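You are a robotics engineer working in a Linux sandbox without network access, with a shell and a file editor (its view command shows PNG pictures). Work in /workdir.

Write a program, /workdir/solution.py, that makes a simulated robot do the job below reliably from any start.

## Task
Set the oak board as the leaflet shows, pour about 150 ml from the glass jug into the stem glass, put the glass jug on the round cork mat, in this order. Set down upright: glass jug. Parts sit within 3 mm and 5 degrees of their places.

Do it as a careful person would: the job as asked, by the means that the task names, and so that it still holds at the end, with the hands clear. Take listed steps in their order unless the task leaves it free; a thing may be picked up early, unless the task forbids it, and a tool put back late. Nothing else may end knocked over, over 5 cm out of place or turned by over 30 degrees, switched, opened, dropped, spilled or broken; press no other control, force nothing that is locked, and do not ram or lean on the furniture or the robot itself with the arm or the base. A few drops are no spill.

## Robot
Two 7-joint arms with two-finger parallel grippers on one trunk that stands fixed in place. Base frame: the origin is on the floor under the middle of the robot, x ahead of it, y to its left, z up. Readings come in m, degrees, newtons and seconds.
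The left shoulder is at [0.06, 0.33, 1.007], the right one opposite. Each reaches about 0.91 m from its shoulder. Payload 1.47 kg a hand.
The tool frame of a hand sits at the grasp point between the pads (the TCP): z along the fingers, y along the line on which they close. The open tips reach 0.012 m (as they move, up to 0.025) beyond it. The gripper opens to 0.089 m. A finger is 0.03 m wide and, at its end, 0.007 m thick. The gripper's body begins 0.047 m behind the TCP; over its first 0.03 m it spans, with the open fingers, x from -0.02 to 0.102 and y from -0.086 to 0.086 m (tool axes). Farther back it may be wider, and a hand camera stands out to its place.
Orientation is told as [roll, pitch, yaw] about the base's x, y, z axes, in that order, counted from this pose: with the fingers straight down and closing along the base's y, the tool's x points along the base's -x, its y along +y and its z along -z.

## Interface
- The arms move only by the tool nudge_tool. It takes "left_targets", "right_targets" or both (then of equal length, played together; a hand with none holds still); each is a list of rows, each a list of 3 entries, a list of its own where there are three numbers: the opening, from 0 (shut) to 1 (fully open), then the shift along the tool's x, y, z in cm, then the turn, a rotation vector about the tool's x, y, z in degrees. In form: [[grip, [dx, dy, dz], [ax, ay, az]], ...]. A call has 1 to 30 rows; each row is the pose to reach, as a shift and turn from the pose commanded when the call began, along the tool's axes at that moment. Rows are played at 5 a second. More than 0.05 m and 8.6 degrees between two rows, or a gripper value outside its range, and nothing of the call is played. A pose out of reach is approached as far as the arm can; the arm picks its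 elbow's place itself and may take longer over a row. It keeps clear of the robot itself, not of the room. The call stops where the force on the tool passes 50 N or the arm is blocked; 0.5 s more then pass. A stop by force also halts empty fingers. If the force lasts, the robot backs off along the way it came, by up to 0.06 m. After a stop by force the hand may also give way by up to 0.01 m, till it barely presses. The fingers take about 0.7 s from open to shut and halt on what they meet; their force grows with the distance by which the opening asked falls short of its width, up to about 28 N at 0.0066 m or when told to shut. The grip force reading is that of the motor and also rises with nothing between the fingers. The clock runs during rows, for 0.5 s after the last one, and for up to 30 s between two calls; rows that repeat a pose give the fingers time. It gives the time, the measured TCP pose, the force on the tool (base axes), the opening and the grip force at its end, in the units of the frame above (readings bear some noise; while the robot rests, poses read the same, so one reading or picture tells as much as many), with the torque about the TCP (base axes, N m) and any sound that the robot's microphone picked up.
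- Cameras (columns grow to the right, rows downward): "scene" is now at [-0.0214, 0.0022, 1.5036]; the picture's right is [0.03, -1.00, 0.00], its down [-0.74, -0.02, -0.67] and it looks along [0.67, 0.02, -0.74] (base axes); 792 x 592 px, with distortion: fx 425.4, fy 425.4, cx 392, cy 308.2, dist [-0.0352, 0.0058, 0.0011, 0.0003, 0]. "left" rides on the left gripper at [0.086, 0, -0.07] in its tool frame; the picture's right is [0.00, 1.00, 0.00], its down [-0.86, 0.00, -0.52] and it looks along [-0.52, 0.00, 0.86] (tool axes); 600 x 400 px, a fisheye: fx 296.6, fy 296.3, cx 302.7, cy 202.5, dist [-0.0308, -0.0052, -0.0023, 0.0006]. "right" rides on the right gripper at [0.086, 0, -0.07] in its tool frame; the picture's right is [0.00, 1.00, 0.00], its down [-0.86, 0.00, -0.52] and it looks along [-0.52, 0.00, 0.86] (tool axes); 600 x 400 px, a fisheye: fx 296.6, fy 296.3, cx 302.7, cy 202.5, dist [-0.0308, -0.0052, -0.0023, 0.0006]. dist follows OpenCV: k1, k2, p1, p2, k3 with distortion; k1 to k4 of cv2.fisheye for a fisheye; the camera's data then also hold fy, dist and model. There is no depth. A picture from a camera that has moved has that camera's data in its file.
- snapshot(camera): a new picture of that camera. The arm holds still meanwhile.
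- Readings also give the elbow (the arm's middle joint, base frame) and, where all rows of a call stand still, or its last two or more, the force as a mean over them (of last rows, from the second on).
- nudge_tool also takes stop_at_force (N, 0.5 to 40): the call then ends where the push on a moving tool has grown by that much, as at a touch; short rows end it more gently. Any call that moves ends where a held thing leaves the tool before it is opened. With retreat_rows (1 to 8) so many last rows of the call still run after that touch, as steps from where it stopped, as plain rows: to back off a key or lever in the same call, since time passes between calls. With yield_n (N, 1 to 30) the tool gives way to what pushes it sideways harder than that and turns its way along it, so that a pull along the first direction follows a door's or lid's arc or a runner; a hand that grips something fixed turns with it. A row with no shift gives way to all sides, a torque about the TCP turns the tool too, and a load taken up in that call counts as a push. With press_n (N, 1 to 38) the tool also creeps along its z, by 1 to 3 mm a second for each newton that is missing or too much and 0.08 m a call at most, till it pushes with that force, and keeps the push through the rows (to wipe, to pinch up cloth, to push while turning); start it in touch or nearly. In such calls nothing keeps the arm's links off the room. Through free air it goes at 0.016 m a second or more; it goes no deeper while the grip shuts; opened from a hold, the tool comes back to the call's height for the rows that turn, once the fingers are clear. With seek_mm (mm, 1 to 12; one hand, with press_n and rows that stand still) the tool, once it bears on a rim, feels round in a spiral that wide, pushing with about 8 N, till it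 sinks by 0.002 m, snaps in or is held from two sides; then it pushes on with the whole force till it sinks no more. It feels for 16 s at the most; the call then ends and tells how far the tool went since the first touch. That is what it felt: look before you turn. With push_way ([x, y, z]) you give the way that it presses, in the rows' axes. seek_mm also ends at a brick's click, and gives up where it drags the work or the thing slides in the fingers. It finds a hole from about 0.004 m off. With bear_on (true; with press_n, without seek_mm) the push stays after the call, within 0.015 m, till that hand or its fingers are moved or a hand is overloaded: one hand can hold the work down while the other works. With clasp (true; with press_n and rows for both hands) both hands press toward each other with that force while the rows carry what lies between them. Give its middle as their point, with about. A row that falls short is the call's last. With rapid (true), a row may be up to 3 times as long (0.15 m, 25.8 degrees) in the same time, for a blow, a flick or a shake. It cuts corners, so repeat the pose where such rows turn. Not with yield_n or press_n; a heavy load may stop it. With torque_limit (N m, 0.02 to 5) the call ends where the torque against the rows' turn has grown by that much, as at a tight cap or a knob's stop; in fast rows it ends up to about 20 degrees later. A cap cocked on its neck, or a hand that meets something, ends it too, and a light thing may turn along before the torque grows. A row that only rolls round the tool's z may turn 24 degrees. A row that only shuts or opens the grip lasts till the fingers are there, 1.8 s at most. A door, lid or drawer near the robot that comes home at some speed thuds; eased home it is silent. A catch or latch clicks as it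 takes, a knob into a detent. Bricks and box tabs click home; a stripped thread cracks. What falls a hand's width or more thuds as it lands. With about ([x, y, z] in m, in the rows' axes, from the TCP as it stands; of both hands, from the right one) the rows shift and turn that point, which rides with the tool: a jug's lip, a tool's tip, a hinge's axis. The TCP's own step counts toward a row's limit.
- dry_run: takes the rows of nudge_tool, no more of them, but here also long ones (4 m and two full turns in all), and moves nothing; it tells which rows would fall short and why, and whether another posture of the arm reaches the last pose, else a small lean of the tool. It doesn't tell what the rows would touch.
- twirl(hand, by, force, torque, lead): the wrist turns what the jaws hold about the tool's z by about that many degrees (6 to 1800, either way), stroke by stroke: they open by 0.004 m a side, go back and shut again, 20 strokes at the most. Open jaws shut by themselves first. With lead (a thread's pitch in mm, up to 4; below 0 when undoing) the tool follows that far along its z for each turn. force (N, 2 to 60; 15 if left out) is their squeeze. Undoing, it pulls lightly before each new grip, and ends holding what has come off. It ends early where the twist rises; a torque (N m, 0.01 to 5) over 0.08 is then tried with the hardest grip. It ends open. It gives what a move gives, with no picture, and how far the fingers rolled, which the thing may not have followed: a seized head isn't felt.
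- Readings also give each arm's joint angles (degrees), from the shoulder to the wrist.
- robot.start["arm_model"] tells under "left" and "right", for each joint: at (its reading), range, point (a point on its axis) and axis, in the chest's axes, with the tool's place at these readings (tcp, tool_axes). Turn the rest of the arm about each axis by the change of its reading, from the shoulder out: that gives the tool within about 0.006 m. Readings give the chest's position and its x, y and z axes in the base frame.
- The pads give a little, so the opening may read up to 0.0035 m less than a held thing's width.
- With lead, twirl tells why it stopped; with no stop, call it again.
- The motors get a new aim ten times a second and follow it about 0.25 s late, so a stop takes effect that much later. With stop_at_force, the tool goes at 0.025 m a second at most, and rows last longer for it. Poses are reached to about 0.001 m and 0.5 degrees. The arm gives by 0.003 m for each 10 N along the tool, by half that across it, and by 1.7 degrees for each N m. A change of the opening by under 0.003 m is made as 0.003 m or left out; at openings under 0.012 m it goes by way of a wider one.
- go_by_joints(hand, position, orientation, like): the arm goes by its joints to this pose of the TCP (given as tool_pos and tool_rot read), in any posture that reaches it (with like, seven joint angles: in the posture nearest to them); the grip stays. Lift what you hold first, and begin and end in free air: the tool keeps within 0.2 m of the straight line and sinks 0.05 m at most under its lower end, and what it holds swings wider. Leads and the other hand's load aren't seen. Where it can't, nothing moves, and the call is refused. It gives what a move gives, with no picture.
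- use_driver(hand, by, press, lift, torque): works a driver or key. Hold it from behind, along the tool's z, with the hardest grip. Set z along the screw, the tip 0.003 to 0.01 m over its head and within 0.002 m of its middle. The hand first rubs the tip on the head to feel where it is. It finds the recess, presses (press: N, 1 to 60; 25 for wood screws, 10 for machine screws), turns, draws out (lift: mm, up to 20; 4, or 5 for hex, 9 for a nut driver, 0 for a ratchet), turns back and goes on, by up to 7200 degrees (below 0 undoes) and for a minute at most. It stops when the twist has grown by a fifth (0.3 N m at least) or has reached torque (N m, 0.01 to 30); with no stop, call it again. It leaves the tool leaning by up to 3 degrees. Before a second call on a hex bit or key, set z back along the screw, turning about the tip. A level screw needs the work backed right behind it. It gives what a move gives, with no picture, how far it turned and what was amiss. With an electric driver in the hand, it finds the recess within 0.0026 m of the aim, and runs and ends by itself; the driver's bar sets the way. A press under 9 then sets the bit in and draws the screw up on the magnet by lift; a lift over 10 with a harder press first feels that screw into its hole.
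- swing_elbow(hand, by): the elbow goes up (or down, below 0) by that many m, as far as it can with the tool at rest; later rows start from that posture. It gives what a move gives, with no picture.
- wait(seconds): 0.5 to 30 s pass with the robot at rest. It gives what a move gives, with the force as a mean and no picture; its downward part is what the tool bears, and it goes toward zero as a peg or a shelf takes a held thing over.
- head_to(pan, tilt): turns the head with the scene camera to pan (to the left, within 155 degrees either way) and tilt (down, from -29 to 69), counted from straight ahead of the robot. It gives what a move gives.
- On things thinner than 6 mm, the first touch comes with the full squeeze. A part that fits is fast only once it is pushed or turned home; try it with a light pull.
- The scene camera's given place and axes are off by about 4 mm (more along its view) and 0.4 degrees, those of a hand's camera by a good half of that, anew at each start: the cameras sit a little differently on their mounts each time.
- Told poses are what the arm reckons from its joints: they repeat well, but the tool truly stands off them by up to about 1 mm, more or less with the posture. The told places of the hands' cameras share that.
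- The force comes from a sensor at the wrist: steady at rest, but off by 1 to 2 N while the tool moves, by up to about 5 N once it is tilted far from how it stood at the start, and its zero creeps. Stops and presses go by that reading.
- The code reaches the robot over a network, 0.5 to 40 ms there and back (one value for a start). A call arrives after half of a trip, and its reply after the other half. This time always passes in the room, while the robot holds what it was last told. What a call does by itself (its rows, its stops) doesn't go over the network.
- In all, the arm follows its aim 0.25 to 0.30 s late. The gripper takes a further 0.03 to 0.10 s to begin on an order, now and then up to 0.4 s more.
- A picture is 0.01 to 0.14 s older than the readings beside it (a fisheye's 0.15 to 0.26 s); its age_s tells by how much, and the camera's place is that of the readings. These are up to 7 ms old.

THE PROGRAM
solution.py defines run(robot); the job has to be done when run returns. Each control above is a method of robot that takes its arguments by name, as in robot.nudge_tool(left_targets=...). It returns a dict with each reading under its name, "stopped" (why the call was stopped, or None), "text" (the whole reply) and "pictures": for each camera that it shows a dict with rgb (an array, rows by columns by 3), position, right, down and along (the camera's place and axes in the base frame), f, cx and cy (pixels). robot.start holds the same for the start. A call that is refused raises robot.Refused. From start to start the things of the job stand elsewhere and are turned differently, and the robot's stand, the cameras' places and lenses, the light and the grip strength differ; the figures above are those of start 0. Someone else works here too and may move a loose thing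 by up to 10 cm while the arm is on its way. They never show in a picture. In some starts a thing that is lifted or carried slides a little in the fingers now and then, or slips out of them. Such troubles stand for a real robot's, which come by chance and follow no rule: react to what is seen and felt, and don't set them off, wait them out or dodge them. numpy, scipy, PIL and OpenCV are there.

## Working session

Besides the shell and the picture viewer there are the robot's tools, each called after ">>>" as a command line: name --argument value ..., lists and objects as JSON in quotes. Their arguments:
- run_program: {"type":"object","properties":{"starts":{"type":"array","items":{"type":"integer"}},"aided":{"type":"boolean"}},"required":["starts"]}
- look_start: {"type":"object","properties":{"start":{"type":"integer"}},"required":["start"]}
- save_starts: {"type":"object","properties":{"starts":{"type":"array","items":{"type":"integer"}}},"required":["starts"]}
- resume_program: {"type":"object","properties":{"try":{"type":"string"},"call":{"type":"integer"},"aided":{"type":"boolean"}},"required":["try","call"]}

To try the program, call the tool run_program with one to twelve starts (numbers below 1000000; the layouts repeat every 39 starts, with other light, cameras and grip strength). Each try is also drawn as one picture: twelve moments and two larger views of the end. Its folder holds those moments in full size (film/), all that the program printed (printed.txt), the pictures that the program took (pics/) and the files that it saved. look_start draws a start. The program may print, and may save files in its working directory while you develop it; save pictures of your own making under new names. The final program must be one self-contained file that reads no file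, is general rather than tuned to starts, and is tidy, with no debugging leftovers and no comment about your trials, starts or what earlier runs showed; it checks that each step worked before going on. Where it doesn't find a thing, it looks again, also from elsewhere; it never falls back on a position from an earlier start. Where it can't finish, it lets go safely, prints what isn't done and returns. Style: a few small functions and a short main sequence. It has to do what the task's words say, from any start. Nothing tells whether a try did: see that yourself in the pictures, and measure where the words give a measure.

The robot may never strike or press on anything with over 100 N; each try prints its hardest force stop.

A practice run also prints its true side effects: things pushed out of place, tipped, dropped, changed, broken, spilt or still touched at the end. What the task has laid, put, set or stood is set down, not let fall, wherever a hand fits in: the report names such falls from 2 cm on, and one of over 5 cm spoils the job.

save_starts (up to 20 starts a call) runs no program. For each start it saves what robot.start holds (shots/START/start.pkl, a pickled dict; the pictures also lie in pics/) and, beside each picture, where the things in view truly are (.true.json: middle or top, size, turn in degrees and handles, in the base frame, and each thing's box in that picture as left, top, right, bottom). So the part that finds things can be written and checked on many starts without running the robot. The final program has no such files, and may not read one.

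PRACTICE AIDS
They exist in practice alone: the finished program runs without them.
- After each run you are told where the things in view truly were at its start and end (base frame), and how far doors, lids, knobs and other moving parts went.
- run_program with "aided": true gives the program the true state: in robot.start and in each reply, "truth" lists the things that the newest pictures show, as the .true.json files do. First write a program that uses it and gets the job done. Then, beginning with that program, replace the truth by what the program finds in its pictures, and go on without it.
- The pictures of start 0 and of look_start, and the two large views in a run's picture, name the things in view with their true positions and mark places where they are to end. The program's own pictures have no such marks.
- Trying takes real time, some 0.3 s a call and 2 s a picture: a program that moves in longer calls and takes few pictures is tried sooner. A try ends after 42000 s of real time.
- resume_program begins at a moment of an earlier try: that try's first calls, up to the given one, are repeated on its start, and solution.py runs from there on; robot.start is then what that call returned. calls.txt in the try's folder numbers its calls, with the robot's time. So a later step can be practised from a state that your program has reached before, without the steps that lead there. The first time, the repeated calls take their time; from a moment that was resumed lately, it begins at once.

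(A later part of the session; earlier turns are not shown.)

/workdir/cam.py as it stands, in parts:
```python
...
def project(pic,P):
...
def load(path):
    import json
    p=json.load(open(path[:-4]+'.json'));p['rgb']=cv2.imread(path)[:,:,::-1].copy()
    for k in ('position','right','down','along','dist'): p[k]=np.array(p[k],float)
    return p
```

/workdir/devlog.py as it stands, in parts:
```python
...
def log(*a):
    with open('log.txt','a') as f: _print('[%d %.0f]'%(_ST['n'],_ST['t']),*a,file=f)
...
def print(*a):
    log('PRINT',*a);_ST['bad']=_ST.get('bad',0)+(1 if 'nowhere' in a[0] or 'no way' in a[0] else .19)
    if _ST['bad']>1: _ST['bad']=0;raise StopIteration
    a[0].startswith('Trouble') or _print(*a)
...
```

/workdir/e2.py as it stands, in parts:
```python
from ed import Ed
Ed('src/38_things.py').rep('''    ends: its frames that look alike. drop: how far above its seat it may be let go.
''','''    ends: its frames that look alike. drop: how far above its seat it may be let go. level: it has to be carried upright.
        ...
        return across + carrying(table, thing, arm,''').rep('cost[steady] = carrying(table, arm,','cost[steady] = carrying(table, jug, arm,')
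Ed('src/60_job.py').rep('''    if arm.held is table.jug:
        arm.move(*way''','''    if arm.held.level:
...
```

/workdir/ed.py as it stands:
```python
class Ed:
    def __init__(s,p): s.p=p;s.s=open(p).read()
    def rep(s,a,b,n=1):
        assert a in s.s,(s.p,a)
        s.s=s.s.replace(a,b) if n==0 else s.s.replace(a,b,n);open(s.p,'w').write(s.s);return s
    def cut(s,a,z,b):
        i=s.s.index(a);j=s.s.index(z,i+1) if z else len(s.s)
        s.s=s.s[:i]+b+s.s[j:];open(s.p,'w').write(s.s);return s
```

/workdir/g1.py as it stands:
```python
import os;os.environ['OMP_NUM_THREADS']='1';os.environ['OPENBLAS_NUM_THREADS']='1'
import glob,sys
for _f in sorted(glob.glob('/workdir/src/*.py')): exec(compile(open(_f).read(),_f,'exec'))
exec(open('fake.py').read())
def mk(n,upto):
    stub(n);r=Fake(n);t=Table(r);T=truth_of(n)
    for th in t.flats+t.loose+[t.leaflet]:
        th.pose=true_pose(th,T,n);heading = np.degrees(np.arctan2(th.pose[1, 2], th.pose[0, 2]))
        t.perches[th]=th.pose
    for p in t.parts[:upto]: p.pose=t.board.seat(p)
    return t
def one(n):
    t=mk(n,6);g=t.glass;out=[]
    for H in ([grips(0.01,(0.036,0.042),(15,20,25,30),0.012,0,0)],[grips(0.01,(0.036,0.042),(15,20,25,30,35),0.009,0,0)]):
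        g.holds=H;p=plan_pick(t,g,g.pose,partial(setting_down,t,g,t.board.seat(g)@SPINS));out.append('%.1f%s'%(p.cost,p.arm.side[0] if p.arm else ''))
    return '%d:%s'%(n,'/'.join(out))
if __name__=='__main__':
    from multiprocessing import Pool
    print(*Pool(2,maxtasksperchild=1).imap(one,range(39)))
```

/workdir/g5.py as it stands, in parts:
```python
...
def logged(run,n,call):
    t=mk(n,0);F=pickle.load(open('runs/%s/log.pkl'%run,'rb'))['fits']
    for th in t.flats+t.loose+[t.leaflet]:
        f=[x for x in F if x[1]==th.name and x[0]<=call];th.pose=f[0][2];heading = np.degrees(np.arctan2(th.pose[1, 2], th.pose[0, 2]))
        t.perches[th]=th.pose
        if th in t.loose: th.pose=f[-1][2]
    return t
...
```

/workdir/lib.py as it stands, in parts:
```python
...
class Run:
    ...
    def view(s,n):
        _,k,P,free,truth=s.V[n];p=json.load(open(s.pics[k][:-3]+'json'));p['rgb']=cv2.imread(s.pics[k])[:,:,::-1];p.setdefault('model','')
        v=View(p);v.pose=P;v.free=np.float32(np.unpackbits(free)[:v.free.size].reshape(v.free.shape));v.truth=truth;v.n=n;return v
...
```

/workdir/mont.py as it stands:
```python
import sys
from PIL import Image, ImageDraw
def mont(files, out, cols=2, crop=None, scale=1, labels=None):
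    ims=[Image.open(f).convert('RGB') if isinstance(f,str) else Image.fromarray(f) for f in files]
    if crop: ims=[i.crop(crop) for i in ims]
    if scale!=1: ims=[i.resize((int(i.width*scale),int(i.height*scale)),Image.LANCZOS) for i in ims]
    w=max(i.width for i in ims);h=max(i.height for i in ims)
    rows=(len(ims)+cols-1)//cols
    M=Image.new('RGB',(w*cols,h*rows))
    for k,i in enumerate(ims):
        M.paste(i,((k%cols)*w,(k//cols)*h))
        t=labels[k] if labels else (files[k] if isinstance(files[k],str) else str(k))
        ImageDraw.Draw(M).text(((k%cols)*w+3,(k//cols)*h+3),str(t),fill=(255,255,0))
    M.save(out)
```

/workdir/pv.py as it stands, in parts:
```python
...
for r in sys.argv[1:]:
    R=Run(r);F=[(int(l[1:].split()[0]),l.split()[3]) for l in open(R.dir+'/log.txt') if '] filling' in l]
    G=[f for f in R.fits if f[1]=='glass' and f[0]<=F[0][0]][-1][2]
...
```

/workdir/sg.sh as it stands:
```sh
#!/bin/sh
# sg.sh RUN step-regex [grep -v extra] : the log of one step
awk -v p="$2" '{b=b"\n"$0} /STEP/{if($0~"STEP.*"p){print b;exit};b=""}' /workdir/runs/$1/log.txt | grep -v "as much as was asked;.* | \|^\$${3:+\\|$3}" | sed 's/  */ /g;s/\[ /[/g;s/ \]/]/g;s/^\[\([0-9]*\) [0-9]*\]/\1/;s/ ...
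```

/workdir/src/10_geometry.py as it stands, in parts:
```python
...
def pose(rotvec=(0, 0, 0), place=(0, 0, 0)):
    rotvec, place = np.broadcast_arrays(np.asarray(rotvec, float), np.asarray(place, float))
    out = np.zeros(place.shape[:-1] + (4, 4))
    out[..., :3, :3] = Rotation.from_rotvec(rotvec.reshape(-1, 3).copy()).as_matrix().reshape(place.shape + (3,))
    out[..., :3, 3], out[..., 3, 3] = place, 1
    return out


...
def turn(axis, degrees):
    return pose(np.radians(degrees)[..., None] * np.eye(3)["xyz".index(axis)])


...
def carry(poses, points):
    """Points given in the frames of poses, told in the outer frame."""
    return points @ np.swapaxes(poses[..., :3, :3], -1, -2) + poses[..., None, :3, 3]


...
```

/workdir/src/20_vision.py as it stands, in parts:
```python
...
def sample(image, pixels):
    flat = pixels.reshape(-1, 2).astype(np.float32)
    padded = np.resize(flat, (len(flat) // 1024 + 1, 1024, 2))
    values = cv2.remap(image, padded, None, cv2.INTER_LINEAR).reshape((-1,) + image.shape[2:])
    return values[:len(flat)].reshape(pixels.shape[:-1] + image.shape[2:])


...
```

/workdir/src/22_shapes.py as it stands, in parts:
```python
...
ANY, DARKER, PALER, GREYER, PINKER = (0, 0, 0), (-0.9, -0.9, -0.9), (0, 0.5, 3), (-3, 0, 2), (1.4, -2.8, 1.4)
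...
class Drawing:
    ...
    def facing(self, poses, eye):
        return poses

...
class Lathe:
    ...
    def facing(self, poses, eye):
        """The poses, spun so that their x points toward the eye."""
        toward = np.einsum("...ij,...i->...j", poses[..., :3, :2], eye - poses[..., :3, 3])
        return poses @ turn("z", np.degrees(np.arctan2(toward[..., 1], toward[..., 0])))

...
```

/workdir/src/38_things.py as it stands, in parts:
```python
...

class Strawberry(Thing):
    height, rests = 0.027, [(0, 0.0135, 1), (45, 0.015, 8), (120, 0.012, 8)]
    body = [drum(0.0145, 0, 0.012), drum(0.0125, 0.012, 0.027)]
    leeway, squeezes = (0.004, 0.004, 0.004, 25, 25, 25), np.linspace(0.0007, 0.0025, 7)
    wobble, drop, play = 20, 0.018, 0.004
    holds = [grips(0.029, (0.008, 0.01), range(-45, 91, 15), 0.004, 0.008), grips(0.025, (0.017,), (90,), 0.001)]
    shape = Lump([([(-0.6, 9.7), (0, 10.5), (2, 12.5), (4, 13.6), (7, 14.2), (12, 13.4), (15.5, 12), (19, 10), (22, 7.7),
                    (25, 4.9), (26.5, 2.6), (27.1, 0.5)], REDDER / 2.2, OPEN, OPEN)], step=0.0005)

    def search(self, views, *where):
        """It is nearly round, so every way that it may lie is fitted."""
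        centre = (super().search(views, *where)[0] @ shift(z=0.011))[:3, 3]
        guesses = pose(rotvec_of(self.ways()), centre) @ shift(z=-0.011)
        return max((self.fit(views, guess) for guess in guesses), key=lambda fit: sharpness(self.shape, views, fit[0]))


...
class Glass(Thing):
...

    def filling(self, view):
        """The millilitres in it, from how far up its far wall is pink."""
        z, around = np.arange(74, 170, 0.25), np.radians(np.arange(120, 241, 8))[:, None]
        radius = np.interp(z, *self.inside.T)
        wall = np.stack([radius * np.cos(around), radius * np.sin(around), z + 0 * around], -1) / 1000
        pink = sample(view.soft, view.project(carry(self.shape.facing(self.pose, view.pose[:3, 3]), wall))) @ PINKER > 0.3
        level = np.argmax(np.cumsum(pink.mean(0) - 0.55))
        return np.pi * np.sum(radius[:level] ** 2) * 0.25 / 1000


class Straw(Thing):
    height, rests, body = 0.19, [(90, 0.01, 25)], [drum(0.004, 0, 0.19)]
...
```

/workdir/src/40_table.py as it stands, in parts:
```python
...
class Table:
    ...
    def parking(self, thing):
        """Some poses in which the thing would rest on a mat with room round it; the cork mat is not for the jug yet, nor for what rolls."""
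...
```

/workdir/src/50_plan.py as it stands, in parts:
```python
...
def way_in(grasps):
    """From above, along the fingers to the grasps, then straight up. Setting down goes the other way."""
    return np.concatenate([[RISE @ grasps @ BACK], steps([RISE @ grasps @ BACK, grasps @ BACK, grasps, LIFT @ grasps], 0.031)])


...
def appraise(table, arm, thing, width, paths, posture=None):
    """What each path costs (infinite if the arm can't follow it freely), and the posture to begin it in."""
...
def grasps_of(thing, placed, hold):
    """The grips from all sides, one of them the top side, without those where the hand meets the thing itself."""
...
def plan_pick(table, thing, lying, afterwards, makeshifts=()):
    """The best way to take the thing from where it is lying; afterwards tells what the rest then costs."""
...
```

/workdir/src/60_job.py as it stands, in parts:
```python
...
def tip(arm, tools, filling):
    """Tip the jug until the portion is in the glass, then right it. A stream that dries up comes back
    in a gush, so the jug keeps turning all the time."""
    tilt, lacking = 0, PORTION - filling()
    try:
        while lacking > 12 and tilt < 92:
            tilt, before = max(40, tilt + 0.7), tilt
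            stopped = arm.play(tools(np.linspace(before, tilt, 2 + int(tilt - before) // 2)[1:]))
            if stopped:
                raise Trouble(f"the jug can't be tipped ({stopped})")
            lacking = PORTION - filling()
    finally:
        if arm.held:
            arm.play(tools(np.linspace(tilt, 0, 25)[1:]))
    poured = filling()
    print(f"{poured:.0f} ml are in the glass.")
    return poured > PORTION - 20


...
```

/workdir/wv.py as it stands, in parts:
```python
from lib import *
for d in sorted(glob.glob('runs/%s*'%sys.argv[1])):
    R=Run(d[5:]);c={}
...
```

```bash
cd /workdir && python3 - <<'E'
from ed import Ed
Ed('src/38_things.py').cut('    def filling(self','\n\nclass Straw','''    def filling(self, view):
        """The millilitres in it, from how far up its near wall is pink and in shade; the surface is lighter, or glares."""
        z, around = np.arange(74, 170, 0.25), np.radians(np.arange(-48, 49, 6))[:, None]
        radius = np.interp(z, *self.inside.T)
        wall = np.stack([radius * np.cos(around), radius * np.sin(around), z + 0 * around], -1) / 1000
        colours = sample(view.soft, view.project(carry(self.shape.facing(self.pose, view.pose[:3, 3]), wall)))
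        pink, light = colours @ PINKER > 0.3, colours[..., 1]
        shade = np.percentile(light[pink], 25) if pink.any() else 0
        level = np.argmax(np.cumsum(np.mean(pink & (light < shade + 0.25), 0) - 0.5))
        return np.pi * np.sum(radius[:level] ** 2) * 0.25 / 1000
''')
Ed('src/60_job.py').rep('lacking > 12','lacking > 9')
E
cat > fl.py <<'E'
from lib import *
for d in sorted(glob.glob('runs/%s*'%sys.argv[1])):
    R=Run(d[5:]);F=[(int(l[1:].split()[0]),l.split()[3]) for l in open(R.dir+'/log.txt') if '] filling' in l]
    if not F: continue
    g=Glass('g');g.pose=[f for f in R.fits if f[1]=='glass' and f[0]<=F[0][0]][-1][2]
    print(d[-3:],' '.join('%.0f'%g.filling(R.view(n)) for n,_ in F[:1]+F[-36:]).replace(' 0',''))
E
python3 fl.py 046
```

```text
245 0 41 52 55 28 34 38 42 47 53 57 62 67 72 77 83 88 94 99 104 110 115 121 125 129 133 139 144
261 0 52 37 44 51 58 62 68 74 79 85 88 94 100 105 110 115 118 123 127 132 136 139 140
287 0 21 24 27 31 35 39 44 48 52 56 62 64 75 74 81 88 91 98 100 105 109 114 121 124 128 137 141 139 149 152 156 161 164 165 174 180
293 0 1 28 39 38 21 22 25 29 34 39 44 48 52 58 63 68 76 81 84 89 94 101 105 110 114 119 121 126 130 134 138 144
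297 0 14 19 23 29 34 39 44 49 53 58 65 70 76 79 84 90 95 101 105 113 116 122 127 131 136 142 147 150 155 159 164 169 175
298 0 1 22 32 38 48 40 13 18 19 26 31 35 38 46 51 56 61 67 71 76 80 85 91 95 101 104 110 112 117 120 125 128 130 135 141
301 0 13 16 19 22 25 30 33 38 41 47 51 55 61 66 71 77 83 88 94 98 104 109 114 120 125 130 133 139 144 148 152 157 162 165 168 176
303 0 16 18 22 26 32 36 39 43 49 54 58 62 67 72 78 82 88 92 99 104 109 115 122 126 133 136 142 146 152 158 161 166 170 179
306 0 23 21 30 34 40 45 50 55 61 66 71 77 83 89 94 99 105 112 116 120 125 130 136 142
307 0 49 22 26 31 35 39 46 50 55 60 66 73 78 82 88 94 100 105 110 115 120 125 129 133 139 145
310 0 26 34 38 16 17 17 22 26 30 34 40 44 48 54 59 65 70 74 80 85 91 96 101 106 110 115 121 124 128 133 136 143
```

```bash
cd /workdir && for s in 293 303 307 310; do echo == $s; W=125 ./sg.sh 046_start$s "put glass" "squeeze\|follow\|closed\|REFUSED\|find" | awk '/DIP/{d++} /ENTER/{d=0} (d<3 || /ENTER/)' | head -24; done
```

```text
== 293
607 plan glass cost 3.62 left 0.01 pitch 20 camup 0.9 z 0.048 [34. 26. -17. 118. -71. 70. 140.]
638 steer off [0.2 0.2 30.3] [1.29, 1.23, -0.43]
656 plan glass cost 3.91 left 0.01 pitch 20 camup 0.9 z 0.048 [18. 63. -4. 52. -45. 116. 133.]
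683 anchor 3 [-0.1 0.5 0.3] [0. 0. -0.2] 0.65
689 DIP False [0.3 -0.2 12.4] slide 0.0
693 DIP False [-0.2 -0.1 12.5] slide 0.0
749 ENTER False
765 steer off [1.1 0.5 46.2] [1.35, 1.09, -0.78]
767 steer off [1.1 0.5 46.] [1.3, 0.72, -0.53]
770 steer off [-0.4 0.3 0.1] [1.36, 1.17, -0.52]
786 plan glass cost 3.97 left 0.01 pitch 20 camup 0.9 z 0.048 [18. 66. -4. 47. -45. 119. 132.]
813 anchor 3 [-0.1 -0.2 0.3] [0. 0.1 -0.2] 0.62
822 DIP + [-0.6 0.3 -9.2] slide 0.0
822 ENTER +
824 steer off [0.5 -0.1 31.1] [1.37, 1.41, -0.93]
841 anchor 3 [-0. 0.8 0.9] [0. 0.1 -0.3] 0.57
841 offset [0.4 -1.4 -0.] [0. -0. 0.1] 0.56
841 SEATS glass [-0.3 -0.6 1.1] [0. 0.1 74.7] err [-1.2 -0.4 -1.] tilt 0.1/0
841 STEP put glass +
== 303
469 plan glass cost 1.80 left 0.01 pitch 20 camup 0.9 z 0.042 [18. 49. 22. 82. -77. 100. 135.]
495 anchor 3 [0.3 0.3 0.9] [0. 0.1 0.2] 0.62
502 DIP False [0.5 -0.5 3.] slide 0.0
506 DIP False [0.3 0.3 3.] slide 0.0
562 ENTER False
579 steer off [0.3 0.2 33.6] [-2.36, 0.51, -1.05]
581 steer off [-0. -0.1 33.2] [-2.38, 0.65, -0.21]
584 steer off [-0.2 0. 0.3] [-2.41, 0.86, -0.13]
601 plan glass cost 1.80 left 0.01 pitch 20 camup 0.9 z 0.048 [18. 47. 23. 85. -77. 99. 135.]
627 anchor 3 [0.9 0.4 0.4] [0. 0. 0.1] 0.58
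636 DIP + [0.1 -0. -8.2] slide 0.0
636 ENTER +
638 steer off [-0. 0. 35.7] [0.07, 1.68, -4.7]
640 steer off [-0.1 -0. 35.7] [0.15, 1.73, -4.66]
643 steer off [-0.2 0.3 -0.3] [-0.58, 1.6, -5.39]
659 anchor 3 [-0. -0.7 1.8] [-0. 0. 0.2] 0.43
659 offset [0.6 1.5 0.2] [0. 0. -0.1] 0.74
659 offset [0.2 -2. -0.2] [0. 0. 0.] 0.65
659 SEATS glass [0.6 -0.6 0.6] [0. 0. 75.1] err [2.2 2. -1.5] tilt 0.0/0
659 STEP put glass +
== 307
535 plan glass cost 2.08 left 0.01 pitch 20 camup 0.9 z 0.048 [-46. 53. 11. 71. 43. 105. -134.]
564 steer off [-0.1 -0.6 30.7] [-0.08, -0.44, 1.5]
581 plan glass cost 2.08 left 0.01 pitch 20 camup 0.9 z 0.048 [-47. 53. 11. 70. 42. 106. -135.]
612 steer off [0.1 0.3 30.8] [0.02, -0.17, 1.88]
630 plan glass cost 2.08 left 0.01 pitch 20 camup 0.9 z 0.048 [-44. 61. 12. 58. 44. 107. -129.]
660 steer off [0.2 0.1 44.4] [-0.71, -0.42, 2.45]
662 steer off [0.2 0.1 44.3] [-0.6, 0.02, 2.46]
665 steer off [-0.5 0. 0.4] [-0.51, -0.22, 1.99]
681 plan glass cost 1.30 left 0.01 pitch 20 camup 0.9 z 0.042 [-45. 56. 12. 67. 46. 102. -131.]
712 steer off [0.2 0.1 29.9] [-0.52, -0.03, 2.22]
730 plan glass cost 2.08 left 0.01 pitch 20 camup 0.9 z 0.048 [-47. 53. 11. 71. 42. 106. -135.]
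762 steer off [-0. -0.2 29.7] [-0.98, -0.52, 1.77]
781 plan glass cost 1.73 right 0.01 pitch 20 camup 0.9 z 0.042 [68. 42. 3. 89. -56. 99. 140.]
807 anchor 3 [0.5 0.1 1.1] [0. -0.1 0.2] 0.64
816 DIP + [-0.6 -0.3 -9.3] slide 0.0
816 ENTER +
818 steer off [0.5 0.4 30.5] [1.14, 0.02, 0.64]
838 anchor 3 [0.5 0.1 0.1] [-0. 0. 0.1] 0.70
838 SEATS glass [-0.6 -0.2 0.7] [0. 0. -135.] err [-0.6 0.9 -0.7] tilt 0.0/0
838 STEP put glass +
== 310
519 plan glass cost 3.43 left 0.069 pitch 30 camup -0.9 z 0.118 [5. 38. 1. 80. -66. 72. -68.]
550 steer off [0.6 0.5 30.3] [0.13, -1.42, -1.68]
567 plan glass cost 1.49 left 0.01 pitch 20 camup 0.9 z 0.048 [-11. 60. 12. 59. 43. 109. -130.]
593 anchor 3 [0. -0.1 -0.6] [-0. -0.1 0.1] 0.74
599 DIP False [-0.3 -0.3 11.9] slide -0.0
603 DIP False [0.5 0.1 11.9] slide -0.0
659 ENTER False
675 steer off [0. -0.2 49.9] [-2.2, -2.51, -1.68]
677 steer off [0. -0.2 49.9] [-2.04, -2.69, -1.53]
680 steer off [-0.2 0.3 0.2] [-2.29, -2.12, -1.68]
697 plan glass cost 1.49 left 0.01 pitch 20 camup 0.9 z 0.048 [-14. 50. 10. 76. 47. 100. -133.]
723 anchor 3 [-0.2 -0.3 -0.4] [0. -0. 0.] 0.72
732 DIP + [-0.1 0.2 -9.1] slide 0.0
732 ENTER +
734 steer off [0.6 -0.3 29.8] [-1.68, -2.0, -2.27]
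751 anchor 3 [0.3 -0.1 -1.5] [0. 0. 0.1] 0.71
751 SEATS glass [-0.8 0.1 0.5] [0. 0. -105.1] err [-1.4 0.5 0.9] tilt 0.0/0
751 STEP put glass +
```

```bash
cd /workdir; cat g5.py; grep "jug" runs/046_start273/log.txt | cut -c1-130; timeout 400 python3 t.py 0 | cut -c1-250; python3 show.py 046_start273 1181:jug full
```

```text
from g1 import *
import pickle
def logged(run,n,call):
    t=mk(n,0);F=pickle.load(open('runs/%s/log.pkl'%run,'rb'))['fits']
    for th in t.flats+t.loose+[t.leaflet]:
        f=[x for x in F if x[1]==th.name and x[0]<=call];th.pose=f[0][2];heading = np.degrees(np.arctan2(th.pose[1, 2], th.pose[0, 2]))
        t.perches[th]=th.pose
        if th in t.loose: th.pose=f[-1][2]
    return t
if __name__=='__main__':
  for run,n,c in (('044_start216',21,576),('043_start177',21,420),('044_start198',3,468)):
    t=logged(run,n,c);s=t.scoop;print(run,s.pose[:3,3].round(4),tilt_of(s.pose).round(1),t.mats[1].pose[2,3].round(4),[np.round(1000*carry(inv(s.pose),p.pose[None,:3,3])[0]) for p in t.props[:2]])
    for a in t.arms:
        for h in s.holds:
            G=grasps_of(s,s.pose,h);c1,_=appraise(t,a,s,h.width,way_in(s.pose@G));ok=np.isfinite(c1)
            print(a.side[0],ok.sum(),ok.any() and setting_down(t,s,t.board.seat(s)@SPINS,a,h.width,G[ok])[0].min().round(1),end=' | ')
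    print()
[26 35] find jug True score 0.83 share 0.58 err [-19.8   1.1   2. ] tilt 0.5/0 1.4s
[37 81] follow jug True score 0.73 share 0.59 err [-19.6   1.4   1.5] tilt 0.5/0 0.0s
[37 81] find jug True score 0.73 share 0.58 err [-19.7   1.4   1.6] tilt 0.5/0 0.1s
[1181 1678] follow jug True score 0.51 share 0.64 err [-19.3   1.5   0.7] tilt 0.3/0 0.0s
[1181 1678] find jug True score 0.51 share 0.63 err [-19.3   1.5   0.5] tilt 0.3/0 0.1s
[1181 1678] PRINT Trouble: no way to take the jug
[1193 1723] follow jug True score 0.52 share 0.63 err [-19.4   1.2   0.8] tilt 0.2/0 0.0s
[1193 1723] find jug True score 0.52 share 0.63 err [-19.4   1.2   0.7] tilt 0.3/0 0.1s
[1193 1723] PRINT Trouble: no way to take the jug
[1195 1756] PRINT Not done: pour 150 ml, put the jug on the cork mat, see that the straws still stand
0 [825s 139p cpu 130] ses:r1.2 hem:r1.3 chi:r1.2 goj:r1.4 str:r4.0 sco:r1.6 gla:l1.6 red:l3.5 gre:l1.8 TROUBLE no way to take the jug ['pour', 'fetch']
```

View /workdir/v/a.png

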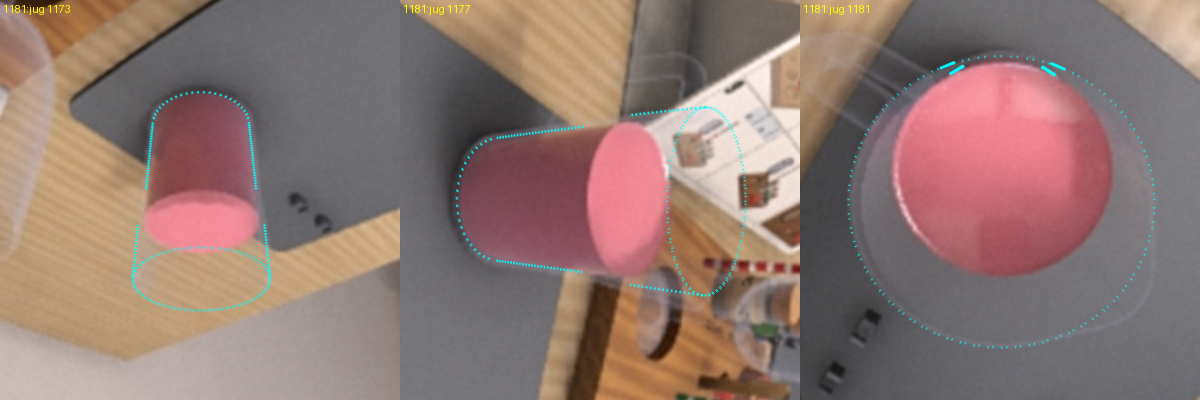

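```bash
cd /workdir && sed -n 1,25p g1.py; cat > g8.py <<'E'
from g5 import *
t=logged('046_start273',0,1181);j=t.jug
F=pickle.load(open('runs/046_start273/log.pkl','rb'))['fits']
j.pose=pose(place=j.pose[:3,3])@turn('z',-185)
print(j.pose[:3,3],t.glass.pose[:3,3],t.leaflet.pose[:3,3])
for a in t.arms:
  for h in j.holds:
    G=grasps_of(j,j.pose,h);c,_=appraise(t,a,j,h.width,way_in(j.pose@G));print(a.side,len(G),np.isfinite(c).sum())
for spot in t.parking(j)[:60]:
    p=plan_pick(t,j,spot,partial(pouring,t)).cost
    print('%.1f'%p,end='')
    if p<30: print('/%.1f'%plan_pick(t,j,j.pose,partial(setting_down,t,j,spot[None])).cost,spot[:2,3].round(2),round(np.degrees(np.arctan2(spot[1,0],spot[0,0]))),end='')
    print(end=' ')
E
timeout 500 python3 g8.py
```

```text
import os;os.environ['OMP_NUM_THREADS']='1';os.environ['OPENBLAS_NUM_THREADS']='1'
import glob,sys
for _f in sorted(glob.glob('/workdir/src/*.py')): exec(compile(open(_f).read(),_f,'exec'))
exec(open('fake.py').read())
def mk(n,upto):
    stub(n);r=Fake(n);t=Table(r);T=truth_of(n)
    for th in t.flats+t.loose+[t.leaflet]:
        th.pose=true_pose(th,T,n);heading = np.degrees(np.arctan2(th.pose[1, 2], th.pose[0, 2]))
        t.perches[th]=th.pose
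    for p in t.parts[:upto]: p.pose=t.board.seat(p)
    return t
def one(n):
    t=mk(n,6);g=t.glass;out=[]
    for H in ([grips(0.01,(0.036,0.042),(15,20,25,30),0.012,0,0)],[grips(0.01,(0.036,0.042),(15,20,25,30,35),0.009,0,0)]):
        g.holds=H;p=plan_pick(t,g,g.pose,partial(setting_down,t,g,t.board.seat(g)@SPINS));out.append('%.1f%s'%(p.cost,p.arm.side[0] if p.arm else ''))
    return '%d:%s'%(n,'/'.join(out))
if __name__=='__main__':
    from multiprocessing import Pool
    print(*Pool(2,maxtasksperchild=1).imap(one,range(39)))
[0.78407516 0.37944154 0.74848254] [0.74226914 0.21401134 0.75173293] [0.85340504 0.06016898 0.74063296]
left 138 17
left 141 70
right 138 0
right 141 0
inf inf inf 4.6/inf [0.73 0.42] 14 inf inf inf 4.2/inf [0.66 0.38] -9 inf inf inf inf inf inf 4.5/inf [0.8  0.41] 31 inf inf 5.0/inf [ 0.72 -0.21] 4 inf inf inf inf inf inf inf inf inf inf inf inf inf inf inf inf inf inf inf inf inf inf inf inf inf inf inf inf inf inf inf inf inf inf inf 4.5/inf [0.71 0.45] 44 inf inf inf inf inf inf 
```

```bash
cd /workdir && ls && wc -l src/*.py
```

```text
__pycache__
an.py
an2.py
base0.py
build.sh
cal1.py
cal2.py
cal3.py
cal4.py
cam.py
collect.py
collect2.py
dbg.py
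det.py
dev1.py
devlog.py
e1.py
e2.py
ed.py
exp1.py
exp2.py
exp3.py
exp4.py
exp5.py
exp6.py
fake.py
film.py
fl.py
fs.py
g1.py
g2.py
g3.py
g4.py
g5.py
g6.py
g7.py
g8.py
gl.py
handle_test.py
holds.py
jg.py
kin.py
lean.py
lg.sh
lib.py
lv.py
lv2.py
meas.py
meas2.py
mont.py
o.py
only.py
ortho.py
pics
pr.py
pv.py
q.py
runs
sg.sh
shots
show.py
sl.py
sm.sh
sol_exp2.py
solution.py
src
src_bak1
src_bak2
src_bak3
src_bak4
src_bak5
src_bak6
st.py
start0
t.out
t.py
t2.py
td.py
tr.sh
tt.py
v
w2.py
w3.py
wt.py
wv.py
wz.py
  121 src/10_geometry.py
  138 src/20_vision.py
  125 src/22_shapes.py
  101 src/30_arm.py
  189 src/35_motion.py
  286 src/38_things.py
  232 src/40_table.py
  134 src/50_plan.py
  298 src/60_job.py
 1624 total
```

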